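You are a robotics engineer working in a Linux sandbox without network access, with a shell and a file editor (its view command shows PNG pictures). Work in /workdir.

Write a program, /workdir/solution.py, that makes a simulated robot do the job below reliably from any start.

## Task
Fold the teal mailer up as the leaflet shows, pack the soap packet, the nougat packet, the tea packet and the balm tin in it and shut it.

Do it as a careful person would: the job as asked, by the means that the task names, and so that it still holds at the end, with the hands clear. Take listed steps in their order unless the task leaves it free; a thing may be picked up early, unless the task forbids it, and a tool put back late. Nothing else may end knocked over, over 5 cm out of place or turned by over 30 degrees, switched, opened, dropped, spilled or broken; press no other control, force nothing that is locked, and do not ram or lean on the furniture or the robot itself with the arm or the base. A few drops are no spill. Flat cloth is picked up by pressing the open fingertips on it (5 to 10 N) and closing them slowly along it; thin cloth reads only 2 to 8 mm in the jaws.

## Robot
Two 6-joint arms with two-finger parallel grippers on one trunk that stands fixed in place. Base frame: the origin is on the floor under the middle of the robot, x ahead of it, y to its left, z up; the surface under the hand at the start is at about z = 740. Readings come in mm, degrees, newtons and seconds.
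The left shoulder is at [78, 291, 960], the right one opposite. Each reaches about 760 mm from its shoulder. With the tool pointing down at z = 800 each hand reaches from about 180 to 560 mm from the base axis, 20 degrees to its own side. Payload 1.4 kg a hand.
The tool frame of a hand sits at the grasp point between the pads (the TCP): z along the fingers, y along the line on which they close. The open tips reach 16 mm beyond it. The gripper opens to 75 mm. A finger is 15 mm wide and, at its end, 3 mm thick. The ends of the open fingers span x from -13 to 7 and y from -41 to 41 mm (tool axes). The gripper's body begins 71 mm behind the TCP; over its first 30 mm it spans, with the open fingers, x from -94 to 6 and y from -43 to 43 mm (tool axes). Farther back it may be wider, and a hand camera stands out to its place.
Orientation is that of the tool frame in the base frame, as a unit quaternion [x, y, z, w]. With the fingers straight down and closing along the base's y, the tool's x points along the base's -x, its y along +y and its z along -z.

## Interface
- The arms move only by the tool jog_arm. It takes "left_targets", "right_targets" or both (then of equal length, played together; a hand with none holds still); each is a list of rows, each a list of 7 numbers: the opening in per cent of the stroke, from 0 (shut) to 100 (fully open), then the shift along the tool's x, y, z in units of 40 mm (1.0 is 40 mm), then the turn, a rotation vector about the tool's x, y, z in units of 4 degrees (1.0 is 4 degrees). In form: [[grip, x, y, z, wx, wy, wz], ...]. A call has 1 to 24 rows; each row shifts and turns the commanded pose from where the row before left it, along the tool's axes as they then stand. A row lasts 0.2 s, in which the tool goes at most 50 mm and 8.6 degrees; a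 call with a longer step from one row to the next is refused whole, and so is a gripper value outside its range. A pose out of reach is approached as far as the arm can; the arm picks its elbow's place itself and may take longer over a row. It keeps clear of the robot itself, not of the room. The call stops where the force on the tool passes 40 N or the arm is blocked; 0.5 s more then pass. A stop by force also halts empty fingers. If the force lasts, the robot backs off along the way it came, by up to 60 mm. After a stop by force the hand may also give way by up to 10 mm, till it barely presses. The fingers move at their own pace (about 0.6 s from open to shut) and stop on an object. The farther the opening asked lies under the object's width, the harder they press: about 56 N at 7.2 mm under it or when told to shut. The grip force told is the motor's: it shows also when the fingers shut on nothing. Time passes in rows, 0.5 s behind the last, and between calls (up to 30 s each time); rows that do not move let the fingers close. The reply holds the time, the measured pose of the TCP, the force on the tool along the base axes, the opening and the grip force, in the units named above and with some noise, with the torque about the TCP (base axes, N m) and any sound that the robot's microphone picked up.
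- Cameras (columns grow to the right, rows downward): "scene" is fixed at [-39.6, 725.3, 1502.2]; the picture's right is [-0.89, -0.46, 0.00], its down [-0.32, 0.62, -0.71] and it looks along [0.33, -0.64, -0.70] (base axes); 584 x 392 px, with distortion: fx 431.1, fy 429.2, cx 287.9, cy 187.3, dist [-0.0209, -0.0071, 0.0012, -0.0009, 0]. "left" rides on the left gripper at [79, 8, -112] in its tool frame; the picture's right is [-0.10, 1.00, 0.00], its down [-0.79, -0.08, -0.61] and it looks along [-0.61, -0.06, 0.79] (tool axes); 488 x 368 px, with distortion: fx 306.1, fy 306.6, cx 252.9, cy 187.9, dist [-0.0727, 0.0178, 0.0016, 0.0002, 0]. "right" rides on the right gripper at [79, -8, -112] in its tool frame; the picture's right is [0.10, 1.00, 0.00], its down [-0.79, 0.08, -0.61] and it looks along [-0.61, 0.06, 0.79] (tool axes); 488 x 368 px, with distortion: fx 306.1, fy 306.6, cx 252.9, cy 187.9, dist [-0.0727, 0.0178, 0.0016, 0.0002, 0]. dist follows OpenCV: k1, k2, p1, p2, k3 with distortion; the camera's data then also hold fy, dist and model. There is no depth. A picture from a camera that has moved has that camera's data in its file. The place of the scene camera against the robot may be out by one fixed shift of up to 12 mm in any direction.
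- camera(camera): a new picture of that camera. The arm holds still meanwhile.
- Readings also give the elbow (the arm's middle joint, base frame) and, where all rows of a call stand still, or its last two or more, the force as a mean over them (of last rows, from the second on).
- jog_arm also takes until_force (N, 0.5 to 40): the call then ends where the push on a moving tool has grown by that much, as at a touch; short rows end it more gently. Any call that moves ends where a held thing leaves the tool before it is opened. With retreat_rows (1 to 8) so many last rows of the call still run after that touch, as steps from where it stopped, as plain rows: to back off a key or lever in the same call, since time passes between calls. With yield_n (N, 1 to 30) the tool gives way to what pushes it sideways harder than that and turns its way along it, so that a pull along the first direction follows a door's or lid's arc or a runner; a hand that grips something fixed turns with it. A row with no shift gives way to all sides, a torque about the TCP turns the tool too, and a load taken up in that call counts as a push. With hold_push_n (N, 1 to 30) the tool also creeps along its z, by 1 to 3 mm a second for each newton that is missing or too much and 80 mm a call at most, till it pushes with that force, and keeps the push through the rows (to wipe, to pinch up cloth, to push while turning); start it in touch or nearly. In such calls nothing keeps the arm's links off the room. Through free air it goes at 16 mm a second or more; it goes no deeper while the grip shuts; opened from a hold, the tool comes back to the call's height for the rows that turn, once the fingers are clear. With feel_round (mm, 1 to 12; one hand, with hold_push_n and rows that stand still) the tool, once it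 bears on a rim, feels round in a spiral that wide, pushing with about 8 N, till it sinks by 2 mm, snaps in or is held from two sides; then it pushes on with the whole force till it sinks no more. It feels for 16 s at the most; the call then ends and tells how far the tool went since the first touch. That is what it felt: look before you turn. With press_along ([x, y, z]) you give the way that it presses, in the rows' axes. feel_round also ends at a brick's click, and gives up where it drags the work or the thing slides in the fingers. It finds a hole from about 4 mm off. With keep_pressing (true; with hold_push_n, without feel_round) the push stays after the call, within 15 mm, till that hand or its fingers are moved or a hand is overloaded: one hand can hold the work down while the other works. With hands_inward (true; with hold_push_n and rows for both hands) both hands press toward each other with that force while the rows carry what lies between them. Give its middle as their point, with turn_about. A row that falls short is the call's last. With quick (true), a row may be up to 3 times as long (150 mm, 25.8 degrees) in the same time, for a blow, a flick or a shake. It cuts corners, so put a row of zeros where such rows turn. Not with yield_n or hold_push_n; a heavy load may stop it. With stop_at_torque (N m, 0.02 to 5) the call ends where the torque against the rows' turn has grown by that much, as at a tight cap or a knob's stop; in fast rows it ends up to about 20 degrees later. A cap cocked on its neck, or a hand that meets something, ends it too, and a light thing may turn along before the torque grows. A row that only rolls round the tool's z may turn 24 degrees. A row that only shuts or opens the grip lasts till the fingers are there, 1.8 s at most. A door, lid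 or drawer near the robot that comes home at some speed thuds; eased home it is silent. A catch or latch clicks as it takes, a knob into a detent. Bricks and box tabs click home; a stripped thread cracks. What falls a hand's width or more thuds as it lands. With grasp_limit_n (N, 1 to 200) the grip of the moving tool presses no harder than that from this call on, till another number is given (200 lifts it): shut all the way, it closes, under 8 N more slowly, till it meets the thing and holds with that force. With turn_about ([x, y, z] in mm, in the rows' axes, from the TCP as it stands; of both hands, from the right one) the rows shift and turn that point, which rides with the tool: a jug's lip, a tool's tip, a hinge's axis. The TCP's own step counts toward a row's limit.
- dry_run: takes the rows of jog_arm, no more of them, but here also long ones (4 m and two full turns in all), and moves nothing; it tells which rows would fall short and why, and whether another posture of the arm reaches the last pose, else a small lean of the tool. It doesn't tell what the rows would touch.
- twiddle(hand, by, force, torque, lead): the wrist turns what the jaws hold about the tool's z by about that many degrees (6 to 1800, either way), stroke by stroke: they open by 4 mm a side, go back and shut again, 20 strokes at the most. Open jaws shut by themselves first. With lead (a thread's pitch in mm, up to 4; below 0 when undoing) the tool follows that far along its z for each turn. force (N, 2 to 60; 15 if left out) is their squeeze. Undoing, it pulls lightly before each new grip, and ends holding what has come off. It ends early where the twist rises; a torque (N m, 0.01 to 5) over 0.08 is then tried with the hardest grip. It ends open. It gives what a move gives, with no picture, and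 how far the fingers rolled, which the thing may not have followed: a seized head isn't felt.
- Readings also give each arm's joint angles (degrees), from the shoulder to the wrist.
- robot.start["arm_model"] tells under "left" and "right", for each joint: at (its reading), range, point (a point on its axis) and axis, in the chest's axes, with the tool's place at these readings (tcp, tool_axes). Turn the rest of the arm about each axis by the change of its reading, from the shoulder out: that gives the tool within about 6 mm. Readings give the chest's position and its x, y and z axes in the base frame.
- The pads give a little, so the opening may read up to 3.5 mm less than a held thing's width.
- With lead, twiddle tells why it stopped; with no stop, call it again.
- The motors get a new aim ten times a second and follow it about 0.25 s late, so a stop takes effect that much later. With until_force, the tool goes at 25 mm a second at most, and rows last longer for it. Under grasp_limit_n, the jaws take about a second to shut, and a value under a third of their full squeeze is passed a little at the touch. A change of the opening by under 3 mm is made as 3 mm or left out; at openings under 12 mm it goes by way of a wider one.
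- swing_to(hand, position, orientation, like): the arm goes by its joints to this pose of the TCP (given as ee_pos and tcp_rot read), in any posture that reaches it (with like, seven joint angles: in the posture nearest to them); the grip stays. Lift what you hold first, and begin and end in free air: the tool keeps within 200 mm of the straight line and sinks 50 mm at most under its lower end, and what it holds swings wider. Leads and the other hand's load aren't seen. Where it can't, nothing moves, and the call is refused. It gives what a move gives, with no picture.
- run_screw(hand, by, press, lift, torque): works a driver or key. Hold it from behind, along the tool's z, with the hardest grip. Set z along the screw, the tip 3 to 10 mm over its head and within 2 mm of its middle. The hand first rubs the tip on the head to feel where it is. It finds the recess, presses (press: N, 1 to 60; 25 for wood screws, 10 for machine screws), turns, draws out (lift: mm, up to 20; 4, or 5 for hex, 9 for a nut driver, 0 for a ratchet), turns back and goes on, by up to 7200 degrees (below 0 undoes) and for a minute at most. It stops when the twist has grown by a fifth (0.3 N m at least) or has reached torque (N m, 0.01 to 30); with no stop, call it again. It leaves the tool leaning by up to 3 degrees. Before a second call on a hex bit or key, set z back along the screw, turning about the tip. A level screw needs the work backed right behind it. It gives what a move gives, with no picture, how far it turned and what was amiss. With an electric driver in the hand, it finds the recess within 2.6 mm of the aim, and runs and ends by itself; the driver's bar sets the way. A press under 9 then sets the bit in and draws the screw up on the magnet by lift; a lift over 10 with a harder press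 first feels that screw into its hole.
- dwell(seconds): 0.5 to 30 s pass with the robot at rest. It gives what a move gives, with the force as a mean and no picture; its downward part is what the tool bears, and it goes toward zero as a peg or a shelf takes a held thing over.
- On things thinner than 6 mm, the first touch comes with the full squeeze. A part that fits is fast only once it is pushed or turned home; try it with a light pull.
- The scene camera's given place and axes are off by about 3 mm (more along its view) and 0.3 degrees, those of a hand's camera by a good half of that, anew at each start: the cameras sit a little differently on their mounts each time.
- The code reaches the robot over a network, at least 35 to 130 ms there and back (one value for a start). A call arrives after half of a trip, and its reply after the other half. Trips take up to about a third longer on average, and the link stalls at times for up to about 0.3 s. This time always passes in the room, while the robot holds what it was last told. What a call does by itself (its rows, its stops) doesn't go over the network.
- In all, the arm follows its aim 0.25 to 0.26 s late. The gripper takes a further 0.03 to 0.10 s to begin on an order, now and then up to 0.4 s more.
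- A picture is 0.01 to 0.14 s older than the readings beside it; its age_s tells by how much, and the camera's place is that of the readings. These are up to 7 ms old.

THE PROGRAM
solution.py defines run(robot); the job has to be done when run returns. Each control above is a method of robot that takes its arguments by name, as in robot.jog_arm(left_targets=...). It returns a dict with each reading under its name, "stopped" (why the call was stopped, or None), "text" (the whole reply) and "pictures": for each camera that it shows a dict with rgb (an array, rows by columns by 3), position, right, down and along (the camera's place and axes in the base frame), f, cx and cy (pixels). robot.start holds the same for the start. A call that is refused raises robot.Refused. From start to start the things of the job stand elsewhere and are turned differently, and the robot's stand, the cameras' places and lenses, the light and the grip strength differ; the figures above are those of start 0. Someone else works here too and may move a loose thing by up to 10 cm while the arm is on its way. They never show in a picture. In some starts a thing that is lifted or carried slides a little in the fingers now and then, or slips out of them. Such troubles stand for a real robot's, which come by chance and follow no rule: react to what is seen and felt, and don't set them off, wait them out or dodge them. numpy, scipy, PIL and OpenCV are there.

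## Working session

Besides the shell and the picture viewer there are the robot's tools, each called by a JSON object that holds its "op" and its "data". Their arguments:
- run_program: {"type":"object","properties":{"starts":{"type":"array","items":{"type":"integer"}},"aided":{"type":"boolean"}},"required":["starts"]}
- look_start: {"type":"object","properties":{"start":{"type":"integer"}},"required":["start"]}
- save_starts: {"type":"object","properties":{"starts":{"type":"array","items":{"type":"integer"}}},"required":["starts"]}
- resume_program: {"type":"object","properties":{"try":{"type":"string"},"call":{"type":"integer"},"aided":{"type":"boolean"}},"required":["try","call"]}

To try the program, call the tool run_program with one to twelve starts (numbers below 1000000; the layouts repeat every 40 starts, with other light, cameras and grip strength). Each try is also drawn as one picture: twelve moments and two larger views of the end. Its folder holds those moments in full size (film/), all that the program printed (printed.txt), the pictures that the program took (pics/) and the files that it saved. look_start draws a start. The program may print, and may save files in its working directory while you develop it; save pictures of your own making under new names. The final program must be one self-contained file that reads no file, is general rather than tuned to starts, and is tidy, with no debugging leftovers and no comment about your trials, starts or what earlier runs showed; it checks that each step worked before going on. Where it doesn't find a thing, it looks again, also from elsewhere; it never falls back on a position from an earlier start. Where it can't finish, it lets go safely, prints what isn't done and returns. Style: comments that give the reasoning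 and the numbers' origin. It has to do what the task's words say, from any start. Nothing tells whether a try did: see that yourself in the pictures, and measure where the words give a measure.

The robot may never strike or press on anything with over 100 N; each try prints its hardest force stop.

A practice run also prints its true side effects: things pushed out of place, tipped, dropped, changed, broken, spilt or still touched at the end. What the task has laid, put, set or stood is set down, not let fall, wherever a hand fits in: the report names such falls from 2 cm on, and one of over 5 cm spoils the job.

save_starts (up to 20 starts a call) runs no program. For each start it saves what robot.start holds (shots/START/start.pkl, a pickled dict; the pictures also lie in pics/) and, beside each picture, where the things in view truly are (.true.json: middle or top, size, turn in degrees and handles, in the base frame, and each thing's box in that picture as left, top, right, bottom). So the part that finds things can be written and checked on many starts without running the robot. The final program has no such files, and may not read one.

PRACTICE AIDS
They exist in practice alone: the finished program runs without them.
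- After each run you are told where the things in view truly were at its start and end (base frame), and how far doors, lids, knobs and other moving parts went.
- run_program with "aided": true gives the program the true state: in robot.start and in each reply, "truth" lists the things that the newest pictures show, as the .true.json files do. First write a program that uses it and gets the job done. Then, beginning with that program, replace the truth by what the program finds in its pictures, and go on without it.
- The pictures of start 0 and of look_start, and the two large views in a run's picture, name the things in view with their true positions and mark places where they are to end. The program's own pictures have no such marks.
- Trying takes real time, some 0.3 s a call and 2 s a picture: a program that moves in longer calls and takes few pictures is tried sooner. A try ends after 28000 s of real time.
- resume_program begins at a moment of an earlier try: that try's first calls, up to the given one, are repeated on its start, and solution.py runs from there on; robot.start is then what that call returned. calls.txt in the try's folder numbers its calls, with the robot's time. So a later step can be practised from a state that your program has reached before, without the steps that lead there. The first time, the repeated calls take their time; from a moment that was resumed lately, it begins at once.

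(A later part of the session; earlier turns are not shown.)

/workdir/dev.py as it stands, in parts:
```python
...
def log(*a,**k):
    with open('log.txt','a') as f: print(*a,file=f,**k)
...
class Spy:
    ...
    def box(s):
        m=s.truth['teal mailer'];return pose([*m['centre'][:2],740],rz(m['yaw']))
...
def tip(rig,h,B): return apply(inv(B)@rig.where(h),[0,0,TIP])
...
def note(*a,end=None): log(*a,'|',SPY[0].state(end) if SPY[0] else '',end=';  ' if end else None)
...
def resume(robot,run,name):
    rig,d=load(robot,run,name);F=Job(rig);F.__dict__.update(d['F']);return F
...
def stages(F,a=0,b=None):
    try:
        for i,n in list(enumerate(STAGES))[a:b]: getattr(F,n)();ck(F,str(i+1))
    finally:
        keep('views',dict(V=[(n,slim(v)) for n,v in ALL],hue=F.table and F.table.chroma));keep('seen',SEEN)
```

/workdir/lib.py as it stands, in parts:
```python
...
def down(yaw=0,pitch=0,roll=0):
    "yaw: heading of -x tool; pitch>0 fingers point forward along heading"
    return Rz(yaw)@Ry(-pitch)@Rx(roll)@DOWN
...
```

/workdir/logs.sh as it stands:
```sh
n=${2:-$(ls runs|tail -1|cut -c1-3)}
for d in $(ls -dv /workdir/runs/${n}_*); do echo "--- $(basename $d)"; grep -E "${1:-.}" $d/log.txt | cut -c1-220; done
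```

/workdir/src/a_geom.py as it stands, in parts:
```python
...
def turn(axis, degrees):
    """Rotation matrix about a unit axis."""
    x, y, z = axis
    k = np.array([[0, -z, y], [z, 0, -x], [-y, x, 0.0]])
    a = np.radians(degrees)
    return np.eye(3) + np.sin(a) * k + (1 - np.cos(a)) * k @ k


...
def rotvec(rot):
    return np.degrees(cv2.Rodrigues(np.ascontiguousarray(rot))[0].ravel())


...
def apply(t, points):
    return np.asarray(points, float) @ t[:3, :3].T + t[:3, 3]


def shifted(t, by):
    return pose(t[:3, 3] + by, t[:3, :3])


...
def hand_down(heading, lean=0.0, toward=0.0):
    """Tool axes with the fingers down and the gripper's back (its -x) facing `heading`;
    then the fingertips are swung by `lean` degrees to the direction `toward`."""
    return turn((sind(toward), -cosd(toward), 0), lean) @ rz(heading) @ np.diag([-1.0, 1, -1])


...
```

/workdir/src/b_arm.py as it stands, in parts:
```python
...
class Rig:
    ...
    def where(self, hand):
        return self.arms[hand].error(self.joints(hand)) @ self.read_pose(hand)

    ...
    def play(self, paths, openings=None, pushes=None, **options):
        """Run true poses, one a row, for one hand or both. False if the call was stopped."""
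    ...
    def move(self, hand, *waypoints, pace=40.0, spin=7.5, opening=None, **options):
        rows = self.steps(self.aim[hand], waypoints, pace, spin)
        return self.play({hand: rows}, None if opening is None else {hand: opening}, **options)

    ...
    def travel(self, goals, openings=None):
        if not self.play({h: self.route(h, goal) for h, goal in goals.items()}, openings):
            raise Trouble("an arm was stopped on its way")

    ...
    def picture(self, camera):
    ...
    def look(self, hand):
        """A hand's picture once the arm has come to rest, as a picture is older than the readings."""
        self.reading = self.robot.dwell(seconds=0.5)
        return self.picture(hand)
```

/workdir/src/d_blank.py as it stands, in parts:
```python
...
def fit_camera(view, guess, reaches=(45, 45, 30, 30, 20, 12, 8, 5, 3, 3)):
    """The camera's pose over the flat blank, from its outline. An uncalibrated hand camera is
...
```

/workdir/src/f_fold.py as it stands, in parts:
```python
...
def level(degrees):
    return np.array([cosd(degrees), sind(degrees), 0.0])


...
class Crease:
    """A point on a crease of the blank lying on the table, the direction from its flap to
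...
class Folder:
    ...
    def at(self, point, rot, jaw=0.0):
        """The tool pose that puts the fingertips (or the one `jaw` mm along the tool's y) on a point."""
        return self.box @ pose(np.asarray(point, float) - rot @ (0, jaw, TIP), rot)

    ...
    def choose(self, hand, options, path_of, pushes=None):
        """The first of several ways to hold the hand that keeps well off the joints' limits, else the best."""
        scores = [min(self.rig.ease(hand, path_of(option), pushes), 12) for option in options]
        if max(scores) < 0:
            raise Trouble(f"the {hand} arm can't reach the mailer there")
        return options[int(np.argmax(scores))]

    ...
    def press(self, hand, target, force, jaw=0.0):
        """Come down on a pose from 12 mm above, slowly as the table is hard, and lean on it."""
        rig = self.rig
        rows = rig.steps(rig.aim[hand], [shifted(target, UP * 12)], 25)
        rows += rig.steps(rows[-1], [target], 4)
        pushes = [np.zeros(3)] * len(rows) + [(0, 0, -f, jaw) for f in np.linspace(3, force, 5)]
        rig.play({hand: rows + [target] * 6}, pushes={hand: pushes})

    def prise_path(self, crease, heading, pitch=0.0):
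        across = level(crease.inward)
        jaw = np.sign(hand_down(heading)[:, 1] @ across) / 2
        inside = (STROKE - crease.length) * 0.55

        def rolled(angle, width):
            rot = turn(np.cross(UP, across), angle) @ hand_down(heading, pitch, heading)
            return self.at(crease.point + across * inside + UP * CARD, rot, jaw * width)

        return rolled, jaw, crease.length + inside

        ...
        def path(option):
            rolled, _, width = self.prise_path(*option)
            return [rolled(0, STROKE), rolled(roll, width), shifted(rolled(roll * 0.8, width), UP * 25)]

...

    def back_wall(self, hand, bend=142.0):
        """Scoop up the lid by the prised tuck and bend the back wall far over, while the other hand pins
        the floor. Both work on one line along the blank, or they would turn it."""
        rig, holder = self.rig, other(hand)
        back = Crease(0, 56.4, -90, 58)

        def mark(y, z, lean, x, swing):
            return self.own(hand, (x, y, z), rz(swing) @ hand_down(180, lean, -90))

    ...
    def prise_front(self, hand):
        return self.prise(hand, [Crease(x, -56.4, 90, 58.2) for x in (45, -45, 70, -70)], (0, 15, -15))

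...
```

```bash
cd /workdir; ls runs/083_start7 runs/083_start7/film runs/083_start7/pics | tail -40; sed -n 240,256p runs/083_start7/calls.txt | cut -c1-250; cat src/i_things.py
```

```text
240_left.json
240_left.png
243_left.json
243_left.png
246_left.json
246_left.png
250_left.json
250_left.png
253_left.json
253_left.png
256_left.json
256_left.png
260_right.json
260_right.png
264_right.json
264_right.png
267_right.json
267_right.png
270_right.json
270_right.png
273_right.json
273_right.png
276_right.json
276_right.png
287_left.json
287_left.png
290_right.json
290_right.png
299_left.json
299_left.png
301_right.json
301_right.png
311_left.json
311_left.png
313_right.json
313_right.png
323_left.json
323_left.png
325_right.json
325_right.png
240 389.2 s camera
241 392.6 s jog_arm
242 396.0 s jog_arm
243 398.9 s jog_arm
244 400.7 s jog_arm
245 405.8 s jog_arm
246 407.1 s jog_arm
247 408.7 s jog_arm
248 411.6 s jog_arm
249 412.8 s dwell
250 412.9 s camera
251 414.0 s dwell
252 414.2 s camera
253 417.4 s jog_arm
254 420.3 s jog_arm
255 422.1 s jog_arm
256 427.2 s jog_arm
# ------------------------------------------------------- handling the things

# Poses from which each hand sees the middle of the table and its own side.
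SURVEY = [(340, 300, 1040, -120, 12), (400, 300, 1000, -40, 25), (340, 420, 1040, 80, 12), (340, 300, 1000, 120, 12)]
# Where each thing goes (box frame, long side along x): x, y when lowered, y when let go, and
# the hand's heading and pitch. Only jaws that close along x fit beside the back wall, and the
# front row leaves 20 mm for the tuck.
SLOTS = {"nougat packet": (36, -13, -13, 0, 24), "soap packet": (-36, 22, 32, 90, 46),
         "balm tin": (-40, -18, -14, 90, 22), "tea packet": (36, 25, 31, 90, 46)}
ASIDE = 440.0       # the hands sweep the table to 370 mm on either side of the mailer
SQUEEZE = 7.0       # newtons: ten times what the light packets need, and too little to dent them


def grasp_pose(heading, pitch, roll=0.0, opening=0.0):
    """The tool's pose in a thing's frame, with the pads' ends at its middle and no tip on the table."""
    rot = rz(heading) @ rx(roll) @ hand_down(0, pitch, 0)
    return pose(UP * (13 + opening / 2 * abs(sind(roll))) - rot @ (0, 0, TIP - 7), rot)


class Packer(Closer):
    """Finds the things, clears them off the work place and packs them."""

    def __init__(self, rig):
        super().__init__(rig)
        self.things = things_to_pack()
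        self.table = None

    def look_round(self):
        """Pictures of the whole table from above, the middle and both sides."""
        rig, views = self.rig, []
        sides = {h: rig.arms[h].side for h in HANDS}
        for x, y, z, heading, lean in SURVEY:
            rig.travel({h: pose((x, y * s, z), hand_down(heading * s, lean)) for h, s in sides.items()},
                       {h: STROKE for h in HANDS})
            views += [rig.look(h) for h in HANDS]
        self.park(*HANDS)
        return views

    def spot_things(self, views, things):
        for thing in things:
            spot = thing.spot(self.table, views, self.table.about)
            thing.place = None if spot is None else pose(spot)
            note('spot', thing.name, None if spot is None else spot[:2])

    def is_free(self, hand, poses):
        """Whether the hand can take these poses, clear of the leaflet and with its camera ahead of the plate."""
        return (all(self.table.to_leaflet[cell_of(apply(p, HULL))].min() > 12 for p in poses)
                and all(apply(p, CAMERA)[0] > PLATE_FRONT + 10 for p in poses)
                and self.rig.ease(hand, poses) > 3)

    @staticmethod
    def hand_for(thing):
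        return LEFT if thing.place[1, 3] > 0 else RIGHT

    def refind(self, thing, hand):
        """Update a thing's pose from the hand's present view of where it was last seen."""
        view = self.rig.look(hand)
        ALL.append((thing.name, view))
        near = np.linalg.norm(GROUND - thing.place[:3, 3], axis=-1) < 150
        spot = thing.spot(self.table, [view], near & self.table.about)
        place = None if spot is None else thing.fit(self.table, [view], spot)
        if place is not None:
            thing.place = place
        note('  see', thing.name, *miss(self, thing, place))
        return place is not None

    def sight(self, thing):
        """Take a close look at a thing, after a new search of the table if it isn't where it was."""
        rig = self.rig
        for attempt in range(3):
            if attempt or thing.place is None:
                self.spot_things(self.look_round(), [thing])
            if thing.place is None:
                continue
            hand, target = self.hand_for(thing), thing.place[:3, 3]
            out = bearing(target - rig.arms[hand].points[0])
            poses = (pose(target + UP * 140 - rot @ (0, 0, back), rot) for rot, back in (
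                (hand_down(out + aside, lean, out), back) for back in (0, 60, 120)
                for lean in (0, 20, 40, -20, -35) for aside in (0, 60, -60, 100, -100)))
            above = next((p for p in poses if self.is_free(hand, [p])), None)
            if above is not None:
                rig.travel({hand: above}, {hand: STROKE})
                if self.refind(thing, hand):
                    return
        raise Trouble(f"the {thing.name} isn't to be seen")

    def can_grasp(self, hand, place, grasp):
        return self.is_free(hand, [shifted(place @ grasp, UP * up) for up in (75, 40, 0)])

    def pick(self, thing, hand, grasp, width, opening):
        """Look once more from right above, since things may be moved, then grip and lift."""
        rig = self.rig
        for _ in range(3):
            before = thing.place
            rig.travel({hand: shifted(before @ grasp, UP * 75)}, {hand: STROKE})
            if not self.refind(thing, hand):
                raise Trouble(f"the {thing.name} has gone")
            thing.place = thing.turned_like(before)
            distance, angle = apart(before, thing.place)
            if distance < 15 and angle < 15:
                break
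        target = thing.place @ grasp
        rig.move(hand, shifted(target, UP * 26), pace=20, opening=opening)
        rig.settle(hand, shifted(target, UP * 26), most=15)
        rig.move(hand, shifted(rig.aim[hand], UP * -26), pace=8)
        rig.settle(hand, target, most=10)
        rig.play({hand: [rig.aim[hand]] * 8}, {hand: 0}, grasp_limit_n=SQUEEZE)
        held = inv(thing.place) @ rig.where(hand)
        note('  grip', width, rig.gap(hand), rig.reading[hand + '_grasp_force'], (held[:3, 3] - grasp[:3, 3]))
        if not -6 < rig.gap(hand) - width < 14:
            raise Trouble(f"the jaws missed the {thing.name}")
        rig.carrying = True
        self.lift(hand, shifted(rig.aim[hand], UP * 40), width=width)
        # Across the jaws the thing has been drawn to their middle.
        return held @ pose((0, (inv(held) @ (0, 0, 13, 1))[1], 0))

    def lift(self, hand, *waypoints, width, pace=15.0):
        if not self.rig.move(hand, *waypoints, pace=pace) or self.rig.gap(hand) < width - 6:
            raise Trouble("a thing slipped from the jaws")

    def release(self, hand, opening, up):
        rig = self.rig
        rig.carrying = False
        rig.play({hand: [rig.aim[hand]] * 4}, {hand: min(opening, STROKE)})
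        rig.move(hand, shifted(rig.aim[hand], UP * 25), pace=10)
        rig.move(hand, shifted(rig.aim[hand], UP * (up - 25)), pace=25, grasp_limit_n=200)

    def packing_grasp(self, thing, hand, place):
        """The grasp that its slot calls for, and the thing's pose for which it is in reach, if any."""
        heading, pitch = SLOTS[thing.name][3:]
        grasp = grasp_pose(heading or 90 - 90 * self.rig.arms[hand].side, pitch)
        out = bearing(place[:3, 3] - self.rig.arms[hand].points[0])
        places = [place @ pose(rot=rz(a)) for a in range(0, 360, 20 if thing.round else 180)]
        places.sort(key=lambda p: abs(wrap(yaw_of(p @ grasp) + 180 - out)))
        return grasp, next((p for p in places if self.can_grasp(hand, p, grasp)), None)

    def depot(self, thing, hand):
        """A free place beside the work, where the thing lies ready for its packing grasp."""
        side, (heading, pitch) = self.rig.arms[hand].side, SLOTS[thing.name][3:]
        others = [t.place[:3, 3] for t in self.things if t is not thing and t.place is not None]
        spots = np.array([(x, y * side, TABLE) for x in range(240, 600, 15) for y in range(380, 560, 15)])
        spots = spots[self.table.to_edge[cell_of(spots)] > 55]
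        spots = [s for s in spots if all(np.linalg.norm(s - o) > 105 for o in others)]
        for spot in sorted(spots, key=lambda s: abs(s[0] - 380) + 4 * abs(abs(s[1]) - 470) + 400 * (abs(s[1]) < ASIDE)):
            out = bearing(spot - self.rig.arms[hand].points[0])
            place = pose(spot, rz(out - heading))
            if all(self.can_grasp(hand, place, grasp_pose(heading + off, pitch)) for off in (-20, 20)):
                return place
        raise Trouble(f"there is no room for the {thing.name}")

    def set_aside(self, thing):
        rig, hand = self.rig, self.hand_for(thing)
        depot = self.depot(thing, hand)
        others = [t for t in self.things if t is not thing and t.place is not None]
        if thing.round:
            thing.place = pose(thing.place[:3, 3])
        # Out at the rim of the reach the hand has to lean, or to come in askew and let the jaws turn the thing.
        headings = range(0, 360, 30) if thing.round else range(0, 360, 90 if thing.size[0] < 62 else 180)
        options = product(headings, (0,) if thing.round else (0, 15, -15, 30, -30, 42, -42), (15, 30, 42, 0, -20, 50),
                          (0, 10, -10, 20, -20))
        for heading, skew, pitch, roll in sorted(options, key=lambda o: (
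                12 * (o[0] % 180 == 90 and not thing.round) + abs(o[1]) + 0.3 * abs(o[2] - 15) + 2 * abs(o[3]))):
            width = thing.size[0 if heading % 180 else 1]
            opening = min(STROKE, width / cosd(skew) + 30)
            grasp = grasp_pose(heading + skew, pitch, roll, opening)
            tips = apply(thing.place @ grasp, [(0, s * (opening / 2 + 5), TIP) for s in (-1, 1)])
            if any(t.distance(tips).min() < 8 for t in others) or not self.can_grasp(hand, thing.place, grasp):
                continue
            goals = [depot @ pose(rot=rz(a)) for a in range(0, 360, 30 if thing.round else 180)]
            goals = [g @ pose(rot=rz(-skew)) for g in goals]
            goals.sort(key=lambda g: abs(wrap(yaw_of(g @ grasp) - yaw_of(thing.place @ grasp))))
            goal = next((g for g in goals if self.can_grasp(hand, g, grasp)), None)
            if goal is not None:
                break
        else:
            raise Trouble(f"the {thing.name} is out of reach")
        note('aside', thing.name, heading, skew, pitch, roll, 'to', depot[:2, 3])
        held = self.pick(thing, hand, grasp, width, opening)
        rig.travel({hand: shifted(goal @ held, UP * 40)})
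        thing.place = depot
        self.lift(hand, shifted(goal @ held, UP * 12), goal @ held, width=width, pace=8)
        rig.settle(hand, goal @ held, most=10)
        self.release(hand, width + 25, 75)

    def is_aside(self, thing):
        return (abs(thing.place[1, 3]) > ASIDE - 15
                and self.packing_grasp(thing, self.hand_for(thing), thing.place)[1] is not None)

    def clear_table(self):
        views = self.look_round()
        self.table = Table(views, apply(self.box, (0, 55, 0)))
        keep('survey', dict(V=[slim(v) for v in views], B=self.box))
        self.spot_things(views, self.things)
        for thing in sorted(self.things, key=lambda t: 0 if t.place is None else -abs(t.place[1, 3])):
            def cleared():
                self.sight(thing)
                return self.is_aside(thing)

            self.persist(f"the {thing.name} is still in the way", lambda: self.set_aside(thing), cleared)
            self.park(self.hand_for(thing))

    def persist(self, complaint, step, done, tries=5):
        """Repeat a step until a check shows that it has worked."""
        for _ in range(tries):
            try:
                if done():
                    return
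                step()
            except Trouble as trouble:
                note('TROUBLE', trouble)
                self.withdraw()
        if not done():
            raise Trouble(complaint)

    def withdraw(self):
        """Let go and get both hands up and out of the way."""
        rig = self.rig
        rig.carrying = False
        for hand in HANDS:
            if rig.reading[hand + "_grasp_force"] > 2:
                rig.play({hand: [rig.aim[hand]] * 4}, {hand: min(rig.gap(hand) + 20, STROKE)}, grasp_limit_n=200)
            for by in (UP * 90, rig.aim[hand][:3, 2] * -90, (40, 0, 80)):
                with suppress(Trouble):
                    if rig.aim[hand][2, 3] > 900 or rig.move(hand, shifted(rig.aim[hand], by), pace=20):
                        break
        self.park(*HANDS)

    def pack(self, thing):
        rig = self.rig
        self.sight(thing)
        hand = self.hand_for(thing)
        grasp, place = self.packing_grasp(thing, hand, thing.place)
        if place is None:
            return self.set_aside(thing)
        thing.place = place
        x, lowered, last, heading, _ = SLOTS[thing.name]
        width = thing.size[0 if heading else 1]
        self.stow(other(hand))
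        held = self.pick(thing, hand, grasp, width, min(STROKE, width + 30))

        def over(y, z, aside=0):
            return self.box @ pose((x - aside * rig.arms[hand].side, y, CARD + z)) @ held

        # It stays low, where a slip does no harm, until it has to rise over the wall; up there
        # the hand keeps to the front, away from the lid.
        beside, front = 165 + x * rig.arms[hand].side, lowered - 22
        rig.travel({hand: over(front - 15, 40, beside + 15)})
        thing.place = self.box @ pose((x, last, 0))
        self.lift(hand, over(front, 80, beside), over(front, 80), over(lowered, 66), over(lowered, 45), width=width, pace=20)
        rig.settle(hand, over(lowered, 45), most=12)
        self.lift(hand, shifted(rig.aim[hand], UP * -43), width=width, pace=8)
        rig.move(hand, shifted(rig.aim[hand], self.way(hand, (0, last - lowered, 0))), pace=4)
        rig.settle(hand, over(last, 0), most=8)
        note('  laid', (rig.where(hand)[:3, 3] - over(last, 0)[:3, 3]).round(1), rig.gap(hand))
        rig.carrying = False
        rig.play({hand: [rig.aim[hand]] * 4}, {hand: width + 7})
        rig.move(hand, shifted(rig.aim[hand], UP * 30), pace=8)
        rig.move(hand, over(lowered, 66), over(front - 10, 95), over(front - 30, 120, beside), pace=25, grasp_limit_n=200)

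    def look_inside(self):
        """Which things lie in the tray."""
        rig = self.rig
        self.stow(RIGHT)
        rig.travel({LEFT: gaze(apply(self.box, (-50, -50, 200)), apply(self.box, (0, 0, 25)))}, {LEFT: STROKE})
        view = rig.look(LEFT)
        ALL.append(('inside', view))
        floor = np.array([(x, y, 25) for x in (-88, 88) for y in (-52, 52)])
        inside = view.cover([apply(self.box, floor)]) & view.clear > 0
        counts = {t.name: int((t.colour(self.table, view) & inside).sum()) for t in self.things}
        note('inside', counts)
        return {name for name, count in counts.items() if count > 150}
```

```bash
cd /workdir; ls runs | head -60 | tr '\n' ' '; cat runs/034*/log.txt | cut -c1-200 | head -40; ls runs/034*
```

```text
002_start1 003_start1 004_start11 004_start8 005_start8 006_start8 007_start15 008_start15 009_start15 010_start15 011_start15 012_start15 013_start15 014_start15 015_start15 016_start15 017_start15 018_start15 019_start15 020_start15 021_start15 022_start15 023_start15 024_start15 025_start8 026_start8 027_start8 028_start8 029_start8 030_start8 031_start8 032_start8 033_start8 034_start8 035_start8 036_start8 037_start8 038_start8 039_start8 040_start8 041_start8 042_start8 043_start8 044_start8 045_start8 046_start8 047_start8 048_start8 049_start8 050_start8 051_start8 052_start8 053_start8 054_start8 055_start8 056_start8 057_start8 058_start8 059_start8 060_start8 prise (0, 15) caught 60.1 67.44 [ 29.5 -56.3   0.8] | #44 box 376,-88,742 y-10 t0 
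  kept 53.4 | #46 box 376,-88,741 y-10 t0 F=48
  off | #48 box 375,-87,742 y-10 t0 F=22
prise (0, 15) caught 61.2 64.425 [ -4.5 216.7  -0.6] | #52 box 376,-84,742 y-10 t0 
  kept 48.0 | #53 box 376,-84,742 y-10 t0 T=39
  off | #55 box 375,-91,742 y-10 t0 T=15
box [378.9 -91.3] -10.0 | #56 box 375,-91,742 y-10 t0 T=15
== checkpoint prised at call 56
hold [  0.6 -30.1  -2.4] [-0.3  0.1 19.6] | #58 box 375,-91,741 y-10 t0 F=22 T=15
under [ -1.2 265.3  -0.1] | #61 box 375,-91,741 y-10 t0 F=22 T=15
125 | #63 box 375,-91,741 y-10 t0 F=22 B=112 T=18
bent [ 0.  10.1 21.6] [-1.2  2.9  0.1] | #67 box 349,-188,745 y-15 t4 F=22 B=64 T=18
off | #69 box 349,-187,745 y-15 t4 F=22 B=52 T=18
box [ 353.  -187.7] -15.4 | #71 box 349,-187,745 y-15 t4 F=22 B=52 T=18
== checkpoint back at call 71
gripped 0.0 | #74 box 349,-187,745 y-15 t4 F=22 B=52 T=18
carried | #76 box 349,-187,745 y-15 t4 F=22 B=52 T=18
put | #79 box 349,-187,745 y-15 t4 F=22 B=52 T=18
nudged | #84 box 374,-288,753 y-14 t12 F=22 B=51 T=18
box [ 378.1 -288. ] -14.3 | #85 box 374,-288,753 y-14 t12 F=22 B=51 T=18
== checkpoint turned at call 85
self.own(hand, (200, -70, 130), rot)}, {hand: opening})
    ~~~~~~~~~~~~~~~^^^^^^^^^^^^^^^^^^^^^^^^^^^^^^^^^^^^^^^^^^^^^^^^^^^^^^^^^^^^^^^
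  File "/workdir/src/b_arm.py", line 219, in travel
    if not self.play({h: self.route(h, goal) for h, goal in goals.items()}, openings):
                         ~~~~~~~~~~^^^^^^^^^
  File "/workdir/src/b_arm.py", line 209, in route
    raise Trouble(f"the {hand} arm can't reach where it has to go")
dev.Trouble: the right arm can't reach where it has to go

wall 122
calls.txt
ck_back.pkl
ck_prised.pkl
ck_turned.pkl
film
film.png
log.txt
pics
printed.txt
solution.py
```

```bash
cd /workdir; cat > solution.py <<'EOF'
import sys;sys.path.insert(0,'/workdir')
from dev import *
def rel(F,h,tag):
    rig=F.rig;v=rig.look(h);f=fit_camera(v,inv(F.box)@v.place,(30,20,12,8,5,3,3))
    if f is None: note(tag,'nofit');return
    T=f[0]@inv(v.place)@rig.where(h);M=inv(F.box)@rig.where(h);g=rig.gap(h)
    P=[(0,-g/2,TIP),(0,g/2,TIP)]
    note(tag,'model',*apply(M,P),'cam',*apply(T,P),'rot',rotvec(T[:3,:3]@M[:3,:3].T),len(f[1][0]))
@guarded
def run(robot):
    F=resume(robot,'083_start7','4');rig=F.rig;hand=RIGHT
    log(rig.arms[LEFT].offsets,rig.arms[RIGHT].offsets)
    crease=Crease(-45,-56.4,90,58.2)
    rolled,jaw,width=F.prise_path(crease,0,0)
    flat,force=-2.5,26.
    inward=F.box[:3,:3]@level(90)
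    rig.travel({hand:shifted(rolled(flat,STROKE),UP*60)},{hand:STROKE});rel(F,hand,'60')
    rig.move(hand,shifted(rolled(flat,STROKE),UP*15));rel(F,hand,'15')
    F.press(hand,rolled(flat,STROKE),force,0.55*jaw*STROKE);rel(F,hand,'pressed')
    first=crease.length+7
    gaps=np.r_[np.linspace(STROKE,first,4)[1:],[first]*3]
    rig.play({hand:[rolled(flat,g) for g in gaps]},{hand:gaps},{hand:[(*(4*inward-force*UP),0.6*jaw*first)]});rel(F,hand,'caught')
    note(rig.gap(hand),rig.reading[hand+'_grasp_force'],rig.force(hand))
EOF
```

```text
(no output)
```

{"op": "resume_program", "data": {"try": "083_start7", "call": 241, "aided": true}}

```text
start 7: the program ran to its end; ended at 406 s after 12 calls; force stops 0; side effects: welcome mailer is still touched; picture: runs/084_start7/film.png
truly, at the start (base frame, mm): teal mailer middle [501.0, 51.0, 741.0], turned 84.0 degrees; soap packet middle [486.0, 477.0, 751.0], turned 68.0 degrees; teal mailer inside top [497.0, 51.0, 743.0], turned 84.0 degrees; nougat packet middle [561.0, 369.0, 750.0], turned 100.0 degrees; tea packet middle [422.0, -259.0, 751.0], turned -77.0 degrees; balm tin middle [296.0, -128.0, 751.0], turned 29.0 degrees; teal mailer left lid wing middle [320.0, -38.0, 741.0], turned to 0.0 degrees (shut 90.0, open 0.0); teal mailer left back ear middle [404.0, -59.0, 741.0], turned to 0.0 degrees (shut 90.0, open 0.0); teal mailer tuck flap middle [253.0, 79.0, 741.0], turned to -0.0 degrees (shut 90.0, open 0.0); teal mailer lid middle [333.0, 70.0, 741.0], turned to -0.0 degrees (shut 90.0, open 0.0); teal mailer back wall middle [416.0, 60.0, 741.0], turned to -0.0 degrees (shut 90.0, open 0.0); teal mailer left outer wall middle [487.0, -76.0, 741.0], turned to -0.0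 degrees (shut 90.0, open 0.0); teal mailer left wall top middle [483.0, -108.0, 741.0], turned to 0.0 degrees (shut 90.0, open 0.0); teal mailer left inner wall middle [480.0, -140.0, 741.0], turned to 0.0 degrees (shut 90.0, open 0.0); teal mailer right lid wing middle [344.0, 178.0, 741.0], turned to 0.0 degrees (shut 90.0, open 0.0); teal mailer right back ear middle [431.0, 179.0, 741.0], turned to 0.0 degrees (shut 90.0, open 0.0)
truly, at the end (base frame, mm): teal mailer middle [386.0, -69.0, 742.0], turned 5.0 degrees; soap packet middle [486.0, 477.0, 751.0], turned 68.0 degrees; teal mailer inside top [385.0, -65.0, 743.0], turned 5.0 degrees; nougat packet middle [384.0, 475.0, 750.0], turned 29.0 degrees; balm tin middle [516.0, -456.0, 751.0], turned 38.0 degrees; teal mailer front wall middle [393.0, -154.0, 742.0], turned to 0.0 degrees (shut 90.0, open 0.0); teal mailer left front ear middle [274.0, -163.0, 742.0], turned to 0.0 degrees (shut 90.0, open 0.0); teal mailer left outer wall middle [259.0, -80.0, 742.0], turned to 0.0 degrees (shut 90.0, open 0.0); teal mailer left wall top middle [226.0, -83.0, 742.0], turned to -0.0 degrees (shut 90.0, open 0.0); teal mailer right front ear middle [512.0, -143.0, 742.0], turned to 0.2 degrees (shut 90.0, open 0.0); teal mailer left inner wall middle [195.0, -86.0, 742.0], turned to 0.0 degrees (shut 90.0, open 0.0); teal mailer back wall middle [378.0, 16.0, 742.0], turned to -0.0 degrees (shut 90.0, open 0.0); teal mailer left back ear middle [259.0, 4.0, 742.0], turned to 0.0 degrees (shut 90.0, open 0.0); teal mailer right outer wall middle [513.0, -58.0, 742.0], turned to 0.0 degrees (shut 90.0, open 0.0); teal mailer right wall top middle [545.0, -55.0, 742.0], turned to 0.0 degrees (shut 90.0, open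 0.0); teal mailer right back ear middle [498.0, 25.0, 742.0], turned to 0.0 degrees (shut 90.0, open 0.0)
truly, parts that move: teal mailer left lid wing turns from 90 (shut) to 0 (open) degrees: 0 at the start, 0 to 0 on the way, 0 at the end; teal mailer left back ear turns from 90 (shut) to 0 (open) degrees: 0 at the start, 0 to 0 on the way, 0 at the end; teal mailer tuck flap turns from 90 (shut) to 0 (open) degrees: -0 at the start, -0.1 to -0 on the way, -0.1 at the end; teal mailer lid turns from 90 (shut) to 0 (open) degrees: -0 at the start, -0 to -0 on the way, 0 at the end; teal mailer back wall turns from 90 (shut) to 0 (open) degrees: -0 at the start, -0 to -0 on the way, -0 at the end; teal mailer left outer wall turns from 90 (shut) to 0 (open) degrees: -0 at the start, -0 to -0 on the way, 0 at the end; teal mailer left wall top turns from 90 (shut) to 0 (open) degrees: 0 at the start, 0 to 0 on the way, -0 at the end; teal mailer left inner wall turns from 90 (shut) to 0 (open) degrees: 0 at the start, 0 to 0 on the way, 0 at the end
```

```bash
cd /workdir; sh logs.sh; ls runs/084_start7/pics | tail; cat > mont.py <<'EOF'
import sys,glob,cv2,numpy as np
# mont.py run cols scale pattern...
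run=glob.glob(f'/workdir/runs/{sys.argv[1]}*')[0];cols=int(sys.argv[2]);s=float(sys.argv[3])
fs=sorted(glob.glob(run+'/pics/*.png'))
sel=sys.argv[4:]
if len(sel)==1 and sel[0].startswith('-'): fs=fs[int(sel[0]):]
elif sel: fs=[f for p in sel for f in fs if f.split('/')[-1].startswith(p)]
ims=[]
for f in fs:
    im=cv2.resize(cv2.imread(f),(int(488*s),int(368*s)),interpolation=cv2.INTER_CUBIC if s>1 else cv2.INTER_AREA);cv2.putText(im,f.split('/')[-1][:-4],(4,14),0,.45,(0,0,255),1);ims.append(im)
while len(ims)%cols: ims.append(ims[0]*0)
cv2.imwrite('/workdir/v/m.png',np.vstack([np.hstack(ims[i:i+cols]) for i in range(0,len(ims),cols)]))
EOF
python mont.py 084 2 1.2 -4
```

```text
--- 084_start7
[ 1.1 -1.   0.8  0.1 -0.1  1.3] [-1.5 -0.7  0.5  3.5  0.3  2.4]
60 model [ -45.3 -124.    62.5] [-44.8 -49.1  66.2] cam [ -45.9 -124.7   62.9] [-45.2 -49.8  67. ] rot [ 0.3  0.  -0.1] 116 | #244 x=386 y=-67 yaw=5
15 model [ -43.1 -122.5   17. ] [-42.8 -47.6  20.8] cam [ -43.5 -122.9   18. ] [-42.9 -48.   22.1] rot [ 0.2  0.3 -0.2] 63 | #247 
pressed model [ -47.7 -126.4   -3.3] [-47.5 -51.6  -1.4] cam [ -46.4 -125.5    2.2] [-46.2 -50.7   4.1] rot [-0.1 -0.2 -0. ] 59 | #250 
caught model [ -47.3 -117.1   -3.5] [-47.3 -52.   -1.3] cam [ -47.2 -116.7    0.8] [-46.7 -51.6   3.4] rot [ 0.2  0.1 -0.4] 61 | #253 y=-69
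65.1 0.0 [ 0.3 -4.  20.5] | #253 
wall 12
283_right.json
283_right.png
286_right.json
286_right.png
289_right.json
289_right.png
292_right.json
292_right.png
```

View /workdir/v/m.png

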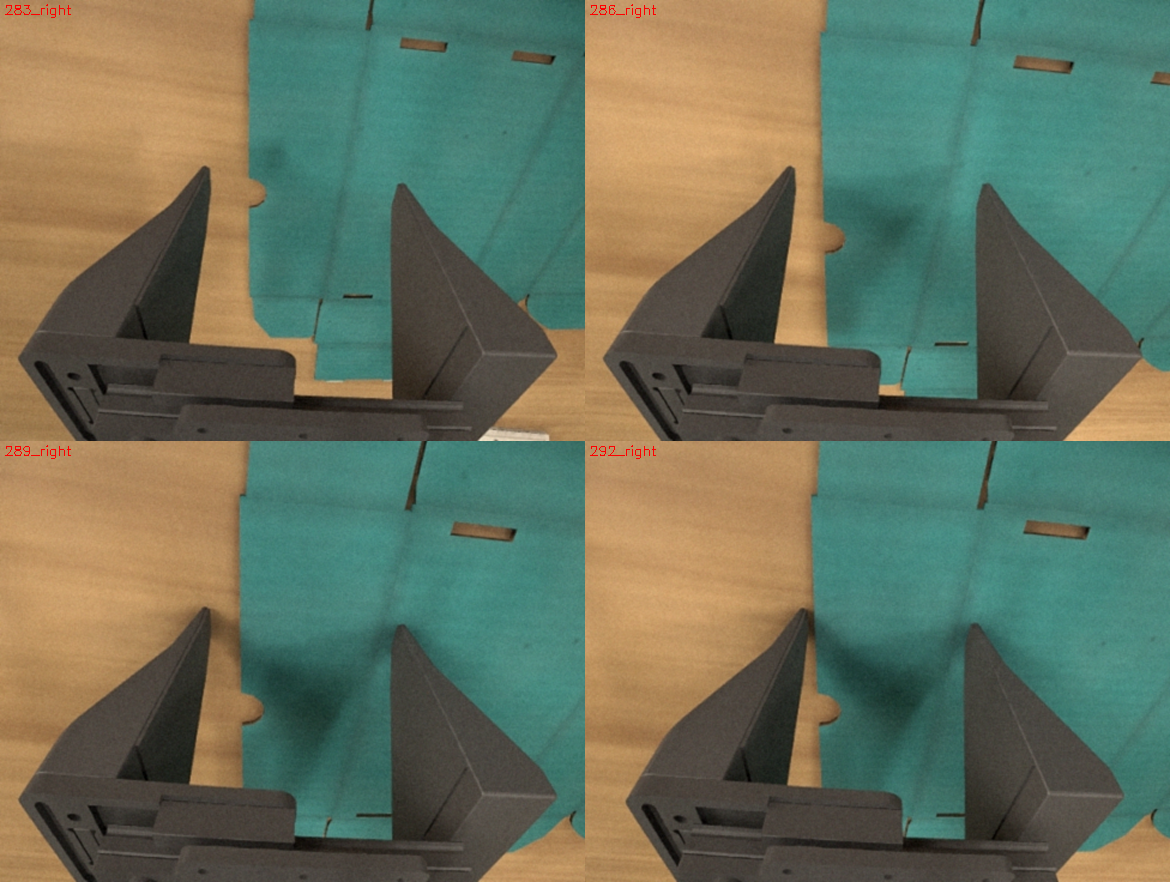

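```bash
cd /workdir; python - <<'EOF'
import re
p='src/f_fold.py';s=open(p).read()
a=s.index("    def prise_path(");b=s.index("    def back_wall(")
s=s[:a]+'''    def prise_path(self, crease, heading, pitch, inside=11.0):
        across = level(crease.inward)
        jaw = np.sign(hand_down(heading)[:, 1] @ across) / 2

        def rolled(angle, width):
            rot = turn(np.cross(UP, across), angle) @ hand_down(heading, pitch, heading)
            return self.at(crease.point + across * inside + UP * CARD, rot, jaw * width)

        return rolled, jaw

    def prise(self, hand, creases, pitches, roll=45.0):
        """Lift a flap off the table. No fingertip gets under flat card, so one finger presses beside
        the crease while the other squeezes the flap's edge, and the hand rolls about the first."""
        rig = self.rig

        def path(option):
            rolled, width = self.prise_path(*option)[0], option[0].length + 11
            return [rolled(0, STROKE), rolled(roll, width), shifted(rolled(roll * 0.8, width), UP * 25)]

        flat, force = -2.5, 26.0        # the outer finger stands on the table, a card's thickness lower
        options = [(c, c.inward + s, p) for p in pitches for c in creases for s in (90, -90)]
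        option = self.choose(hand, options, path, [-force * UP] * 2 + [0 * UP])
        crease, (rolled, jaw), inside = option[0], self.prise_path(*option), 11.0
        inward, width = self.box[:3, :3] @ level(crease.inward), crease.length + 11
        rig.travel({hand: shifted(rolled(flat, STROKE), UP * 60)}, {hand: STROKE})
        # The open jaws span a flap with 17 mm to spare, and the hand skids a few as it bears down.
        for _ in range(3):
            rolled = self.prise_path(*option, inside)[0]
            self.press(hand, rolled(flat, STROKE), force, 0.55 * jaw * STROKE)
            short = 11 - (self.tip(hand, jaw * STROKE) - crease.point) @ level(crease.inward)
            note('  short', round(short, 1))
            if abs(short) < 2:
                break
            inside += short
        # A steady squeeze would slide the pressing finger over the crease before the flap is steep
        # enough to stop it, so the jaws close to set widths, by their least step as the roll goes on.
        first = crease.length + 7
        gaps = np.r_[np.linspace(STROKE, first, 4)[1:], [first] * 3]
        rig.play({hand: [rolled(flat, g) for g in gaps]}, {hand: gaps},
                 {hand: [(*(4 * inward - force * UP), 0.6 * jaw * first)]})
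        note('prise', option[0].point[:2], option[1:], 'caught', rig.gap(hand), rig.reading[hand + '_grasp_force'], self.tip(hand, -jaw * first))
        angles = np.r_[np.arange(flat, roll, 2.5), [roll] * 3]
        gaps = first - 3.1 * np.searchsorted((-5, 17, 32), angles)
        rig.play({hand: [rolled(a, g + 5) for a, g in zip(angles, gaps)]}, {hand: gaps},
                 {hand: [(*(4 * inward - force * UP), 1.1 * jaw * width)]})
        note('  kept', rig.gap(hand), gaps[-1], rig.reading[hand + "_grasp_force"])
        rig.play({hand: [rolled(roll, width)] * 3}, {hand: width + 3},
                 {hand: [(0, 0, -f, jaw * width) for f in (force, force / 2, 0)]})
        rig.move(hand, shifted(rolled(roll * 0.8, width), UP * 25), shifted(rolled(roll / 3, width), UP * 75), pace=20)
        note('  off')

'''+s[b:]
s=s.replace("return self.prise(","self.prise(")
open(p,'w').write(s)
p='src/g_walls.py';s=open(p).read();s=s.replace("return self.prise(","self.prise(");open(p,'w').write(s)
EOF
cat > go.sh <<'EOF'
# go.sh run ck [end]  -> writes solution.py that resumes at checkpoint
cat > /workdir/solution.py <<EOT
import sys;sys.path.insert(0,'/workdir')
from dev import *
@guarded
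def run(robot):
    stages(resume(robot,'$1','$2'),$2${3:+,$3})
EOT
grep -h "== ck $2 " /workdir/runs/$1*/log.txt
EOF
cat > L.sh <<'EOF'
sh /workdir/logs.sh "${1:-.}" $2 | sed 's/ packet//; s/| #[0-9]* *$//; s/| *$//' | grep -vE "^  (see|grip)|^spot|^    \[|^ *off *$|^ *\^|^ *~"
EOF
sh go.sh 083_start7 4 8
```

```text
== ck 4 at call 241 t=393
```

{"op": "resume_program", "data": {"try": "083_start7", "call": 241, "aided": true}}

```text
start 7: the program ran to its end; ended at 493 s after 51 calls; force stops 1, the hardest at 40 N; side effects: none; picture: runs/085_start7/film.png
truly, at the start (base frame, mm): teal mailer middle [501.0, 51.0, 741.0], turned 84.0 degrees; soap packet middle [486.0, 477.0, 751.0], turned 68.0 degrees; teal mailer inside top [497.0, 51.0, 743.0], turned 84.0 degrees; nougat packet middle [561.0, 369.0, 750.0], turned 100.0 degrees; tea packet middle [422.0, -259.0, 751.0], turned -77.0 degrees; balm tin middle [296.0, -128.0, 751.0], turned 29.0 degrees; teal mailer left lid wing middle [320.0, -38.0, 741.0], turned to 0.0 degrees (shut 90.0, open 0.0); teal mailer left back ear middle [404.0, -59.0, 741.0], turned to 0.0 degrees (shut 90.0, open 0.0); teal mailer tuck flap middle [253.0, 79.0, 741.0], turned to -0.0 degrees (shut 90.0, open 0.0); teal mailer lid middle [333.0, 70.0, 741.0], turned to -0.0 degrees (shut 90.0, open 0.0); teal mailer back wall middle [416.0, 60.0, 741.0], turned to -0.0 degrees (shut 90.0, open 0.0); teal mailer left outer wall middle [487.0, -76.0, 741.0], turned to -0.0 degrees (shut 90.0, open 0.0); teal mailer left wall top middle [483.0, -108.0, 741.0], turned to 0.0 degrees (shut 90.0, open 0.0); teal mailer left inner wall middle [480.0, -140.0, 741.0], turned to 0.0 degrees (shut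 90.0, open 0.0); teal mailer right lid wing middle [344.0, 178.0, 741.0], turned to 0.0 degrees (shut 90.0, open 0.0); teal mailer right back ear middle [431.0, 179.0, 741.0], turned to 0.0 degrees (shut 90.0, open 0.0)
truly, at the end (base frame, mm): teal mailer middle [385.0, -62.0, 742.0], turned 4.0 degrees; soap packet middle [486.0, 477.0, 751.0], turned 68.0 degrees; teal mailer inside top [385.0, -58.0, 743.0], turned 4.0 degrees; nougat packet middle [384.0, 475.0, 750.0], turned 29.0 degrees; tea packet middle [398.0, -459.0, 751.0], turned -117.0 degrees; balm tin middle [516.0, -456.0, 751.0], turned 38.0 degrees; teal mailer tuck flap middle [366.0, 187.0, 742.0], turned to -0.1 degrees (shut 90.0, open 0.0); teal mailer front wall middle [391.0, -147.0, 743.0], turned to 3.6 degrees (shut 90.0, open 0.0); teal mailer left front ear middle [272.0, -155.0, 743.0], turned to 0.0 degrees (shut 90.0, open 0.0); teal mailer lid middle [372.0, 107.0, 742.0], turned to 0.0 degrees (shut 90.0, open 0.0); teal mailer left lid wing middle [264.0, 100.0, 742.0], turned to 0.0 degrees (shut 90.0, open 0.0); teal mailer left outer wall middle [258.0, -72.0, 742.0], turned to 0.2 degrees (shut 90.0, open 0.0); teal mailer left wall top middle [226.0, -74.0, 742.0], turned to -0.0 degrees (shut 90.0, open 0.0); teal mailer right front ear middle [511.0, -137.0, 743.0], turned to 0.2 degrees (shut 90.0, open 0.0); teal mailer right lid wing middle [480.0, 116.0, 742.0], turned to 0.0 degrees (shut 90.0, open 0.0); teal mailer left inner wall middle [194.0, -77.0, 742.0], turned to 0.0 degrees (shut 90.0, open 0.0)
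truly, parts that move: teal mailer left lid wing turns from 90 (shut) to 0 (open) degrees: 0 at the start, 0 to 0 on the way, 0 at the end; teal mailer left back ear turns from 90 (shut) to 0 (open) degrees: 0 at the start, 0 to 0 on the way, 0 at the end; teal mailer tuck flap turns from 90 (shut) to 0 (open) degrees: -0 at the start, -0.1 to -0 on the way, -0.1 at the end; teal mailer lid turns from 90 (shut) to 0 (open) degrees: -0 at the start, -0 to 0.1 on the way, 0 at the end; teal mailer back wall turns from 90 (shut) to 0 (open) degrees: -0 at the start, -0 to -0 on the way, -0 at the end; teal mailer left outer wall turns from 90 (shut) to 0 (open) degrees: -0 at the start, -0 to 0.3 on the way, 0.2 at the end; teal mailer left wall top turns from 90 (shut) to 0 (open) degrees: 0 at the start, 0 to 0 on the way, -0 at the end; teal mailer left inner wall turns from 90 (shut) to 0 (open) degrees: 0 at the start, 0 to 0 on the way, 0 at the end
```

```bash
cd /workdir; sh L.sh
```

```text
--- 085_start7
  short 4.2 | #243 x=386 y=-67 yaw=5
  short 1.2 
prise [-45.  -56.4] (0, 0) caught 66.4 7.2 [ -46.6 -112.7   -3.6] | #245 y=-69
  kept 54.5 55.900000000000006 0.1 | #246 F=3 y=-65
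SEE [369. -75.] 3.3 err -16 -10 -1.4 F~-3 0.96 
  short 3.9 
  short -0.0 
prise [-45.  -56.4] (0, 0) caught 65.4 2.2 [ -43.8 -111.1   -3.7] | #257 y=-68
  kept 53.3 55.900000000000006 0.0 | #258 y=-65
SEE [369. -76.] 3.3 err -16 -11 -1.4 F~-3 lw~7 0.96 
  short 3.9 
  short 3.0 
  short -2.9 
prise [-45.  -56.4] (0, 0) caught 66.6 8.3 [ -46.9 -109.5   -3.7] | #270 y=-67
  kept 57.0 55.900000000000006 0.1 | #271 y=-65
SEE [369. -75.] 3.3 err -16 -10 -1.6 F~-3 lw~7 0.96 
  short 4.6 
  short -1.1 
prise [-45.  -56.4] (0, 0) caught 66.2 4.1 [ -45.4 -110.7   -3.6] | #282 y=-67
   #283 stopped: stopped in row 10 (right hand): the force on the tool passed its limit at 40 N (the readings are from after the stop); the commanded pose is now the measured one
  kept 58.9 55.900000000000006 0.1 | #285 y=-64
  off | #287 y=-62
SEE [369. -71.] 3.0 err -16 -9 -1.4 F~-3 0.96 
  File "/workdir/src/j_job.py", line 70, in fold
    self.persist(f"the {' and '.join(names)} won't stay folded", attempt,
                 lambda: min(self.angles[name] for name in names) > least, tries)
  File "/workdir/src/i_things.py", line 213, in persist
    raise Trouble(complaint)
dev.Trouble: the front won't stay folded
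wall 86
```

```bash
cd /workdir; cat > exp1.py <<'EOF'
from dev import *
def begin(F,hand,crease,heading,pitch,force=26.,flat=-2.5,want=11):
    rig=F.rig;inside=want;option=(crease,heading,pitch)
    rolled,jaw=F.prise_path(*option)
    rig.travel({hand:shifted(rolled(flat,STROKE),UP*60)},{hand:STROKE})
    for _ in range(3):
        rolled=F.prise_path(*option,inside)[0]
        F.press(hand,rolled(flat,STROKE),force,0.55*jaw*STROKE)
        short=want-(F.tip(hand,jaw*STROKE)-crease.point)@level(crease.inward)
        if abs(short)<2: break
        inside+=short
    return rolled,jaw
def st(F,hand,jaw,crease,tag):
    rig=F.rig;g=rig.gap(hand);a=F.tip(hand,jaw*g)-crease.point;b=F.tip(hand,-jaw*g)-crease.point;u=level(crease.inward)
    note(tag,'gap %.1f S %.0f in %.1f z%.1f out z%.1f roll %.0f'%(g,rig.reading[hand+'_grasp_force'],a@u,a[2],b[2],np.degrees(np.arcsin((b[2]-a[2])/g))),'f',(F.box[:3,:3].T@rig.force(hand)).round())
def end(F,hand,rolled,jaw,width,roll,force):
    rig=F.rig
    rig.play({hand:[rolled(roll,width)]*3},{hand:width+3},{hand:[(0,0,-f,jaw*width) for f in (force,force/2,0)]})
    rig.move(hand,shifted(rolled(roll*0.8,width),UP*25),shifted(rolled(roll/3,width),UP*75),pace=20);note('  up')
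EOF
cat > solution.py <<'EOF'
import sys;sys.path.insert(0,'/workdir')
from exp1 import *
@guarded
def run(robot):
    F=resume(robot,'083_start7','4');rig=F.rig;hand=RIGHT
    crease=Crease(-45,-56.4,90,58.2);flat,force=-2.5,26.;inward=F.box[:3,:3]@level(90);width=crease.length+11
    rolled,jaw=begin(F,hand,crease,0,0)
    first=crease.length+7
    gaps=np.r_[np.linspace(STROKE,first,4)[1:],[first]*3]
    rig.play({hand:[rolled(flat,g) for g in gaps]},{hand:gaps},{hand:[(*(4*inward-force*UP),0.6*jaw*first)]});st(F,hand,jaw,crease,'caught')
    angles=np.r_[flat,np.arange(flat,45,2.5)];gaps=first-3.1*np.searchsorted((-5,17,32),angles)
    for i in range(0,len(angles),2):
        rig.play({hand:[rolled(a,g+5) for a,g in zip(angles[i:i+2],gaps[i:i+2])]},{hand:gaps[i:i+2]},{hand:[(*(4*inward-force*UP),1.1*jaw*width)]});st(F,hand,jaw,crease,angles[i:i+2][-1])
        if i in(2,6,8,10): rig.picture(hand)
    end(F,hand,rolled,jaw,width,45,force)
EOF
```

```text
(no output)
```

{"op": "resume_program", "data": {"try": "083_start7", "call": 241, "aided": true}}

```text
start 7: the program ran to its end; ended at 420 s after 21 calls; force stops 0; side effects: none; picture: runs/086_start7/film.png
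truly, at the start (base frame, mm): teal mailer middle [501.0, 51.0, 741.0], turned 84.0 degrees; soap packet middle [486.0, 477.0, 751.0], turned 68.0 degrees; teal mailer inside top [497.0, 51.0, 743.0], turned 84.0 degrees; nougat packet middle [561.0, 369.0, 750.0], turned 100.0 degrees; tea packet middle [422.0, -259.0, 751.0], turned -77.0 degrees; balm tin middle [296.0, -128.0, 751.0], turned 29.0 degrees; teal mailer left lid wing middle [320.0, -38.0, 741.0], turned to 0.0 degrees (shut 90.0, open 0.0); teal mailer left back ear middle [404.0, -59.0, 741.0], turned to 0.0 degrees (shut 90.0, open 0.0); teal mailer tuck flap middle [253.0, 79.0, 741.0], turned to -0.0 degrees (shut 90.0, open 0.0); teal mailer lid middle [333.0, 70.0, 741.0], turned to -0.0 degrees (shut 90.0, open 0.0); teal mailer back wall middle [416.0, 60.0, 741.0], turned to -0.0 degrees (shut 90.0, open 0.0); teal mailer left outer wall middle [487.0, -76.0, 741.0], turned to -0.0 degrees (shut 90.0, open 0.0); teal mailer left wall top middle [483.0, -108.0, 741.0], turned to 0.0 degrees (shut 90.0, open 0.0); teal mailer left inner wall middle [480.0, -140.0, 741.0], turned to 0.0 degrees (shut 90.0, open 0.0); teal mailer right lid wing middle [344.0, 178.0, 741.0], turned to 0.0 degrees (shut 90.0, open 0.0); teal mailer right back ear middle [431.0, 179.0, 741.0], turned to 0.0 degrees (shut 90.0, open 0.0)
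truly, at the end (base frame, mm): teal mailer middle [386.0, -66.0, 741.0], turned 5.0 degrees; soap packet middle [486.0, 477.0, 751.0], turned 68.0 degrees; teal mailer inside top [385.0, -62.0, 743.0], turned 5.0 degrees; nougat packet middle [384.0, 475.0, 750.0], turned 29.0 degrees; balm tin middle [516.0, -456.0, 751.0], turned 38.0 degrees; teal mailer front wall middle [393.0, -151.0, 743.0], turned to 2.0 degrees (shut 90.0, open 0.0); teal mailer left front ear middle [273.0, -159.0, 742.0], turned to 0.0 degrees (shut 90.0, open 0.0); teal mailer left outer wall middle [259.0, -76.0, 742.0], turned to 0.4 degrees (shut 90.0, open 0.0); teal mailer left wall top middle [226.0, -78.0, 742.0], turned to -0.0 degrees (shut 90.0, open 0.0); teal mailer right front ear middle [512.0, -140.0, 743.0], turned to 0.4 degrees (shut 90.0, open 0.0); teal mailer back wall middle [379.0, 20.0, 742.0], turned to 0.0 degrees (shut 90.0, open 0.0); teal mailer left inner wall middle [195.0, -81.0, 742.0], turned to 0.0 degrees (shut 90.0, open 0.0); teal mailer left back ear middle [259.0, 9.0, 742.0], turned to 0.1 degrees (shut 90.0, open 0.0); teal mailer right outer wall middle [513.0, -55.0, 742.0], turned to 0.0 degrees (shut 90.0, open 0.0); teal mailer right wall top middle [545.0, -53.0, 742.0], turned to -0.0 degrees (shut 90.0, open 0.0); teal mailer right back ear middle [498.0, 28.0, 742.0], turned to 0.1 degrees (shut 90.0, open 0.0)
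truly, parts that move: teal mailer left lid wing turns from 90 (shut) to 0 (open) degrees: 0 at the start, 0 to 0 on the way, 0 at the end; teal mailer left back ear turns from 90 (shut) to 0 (open) degrees: 0 at the start, 0 to 0.1 on the way, 0.1 at the end; teal mailer tuck flap turns from 90 (shut) to 0 (open) degrees: -0 at the start, -0.1 to -0 on the way, -0.1 at the end; teal mailer lid turns from 90 (shut) to 0 (open) degrees: -0 at the start, -0 to -0 on the way, 0 at the end; teal mailer back wall turns from 90 (shut) to 0 (open) degrees: -0 at the start, -0 to -0 on the way, 0 at the end; teal mailer left outer wall turns from 90 (shut) to 0 (open) degrees: -0 at the start, -0 to 0.4 on the way, 0.4 at the end; teal mailer left wall top turns from 90 (shut) to 0 (open) degrees: 0 at the start, 0 to 0 on the way, -0 at the end; teal mailer left inner wall turns from 90 (shut) to 0 (open) degrees: 0 at the start, 0 to 0 on the way, 0 at the end
```

```bash
cd /workdir; sh L.sh
```

```text
--- 086_start7
caught gap 68.3 S 15 in 12.3 z-1.4 out z-3.5 roll -2 f [-0. -4. 21.] | #246 x=386 y=-68 yaw=5
-2.5 gap 63.7 S 7 in 8.7 z-1.5 out z-2.9 roll -1 f [ 2. -2. 22.] 
2.5 gap 63.6 S 6 in 9.3 z-1.3 out z2.1 roll 3 f [ 2. -5. 22.] | #248 F=5
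7.5 gap 63.3 S 5 in 9.6 z-1.2 out z7.4 roll 8 f [ 2. -4. 22.] | #250 F=11
12.5 gap 63.1 S 4 in 10.7 z-1.0 out z12.5 roll 12 f [ 0. -5. 22.] | #251 F=16
17.5 gap 58.1 S 0 in 10.1 z-1.0 out z16.9 roll 18 f [-0. -6. 22.] | #253 F=2 y=-66
22.5 gap 58.0 S 0 in 10.8 z-1.7 out z21.1 roll 23 f [ 0. -3. 22.] 
27.5 gap 57.7 S 0 in 11.0 z-1.7 out z24.9 roll 27 f [-0. -5. 22.] 
32.5 gap 54.7 S 0 in 11.5 z-1.8 out z27.9 roll 33 f [-0. -5. 22.] 
37.5 gap 54.6 S 0 in 12.2 z-2.3 out z30.9 roll 37 f [-1. -7. 22.] 
42.5 gap 54.5 S 0 in 12.7 z-2.7 out z33.8 roll 42 f [ 0. -6. 22.] 
  up 
wall 28
```

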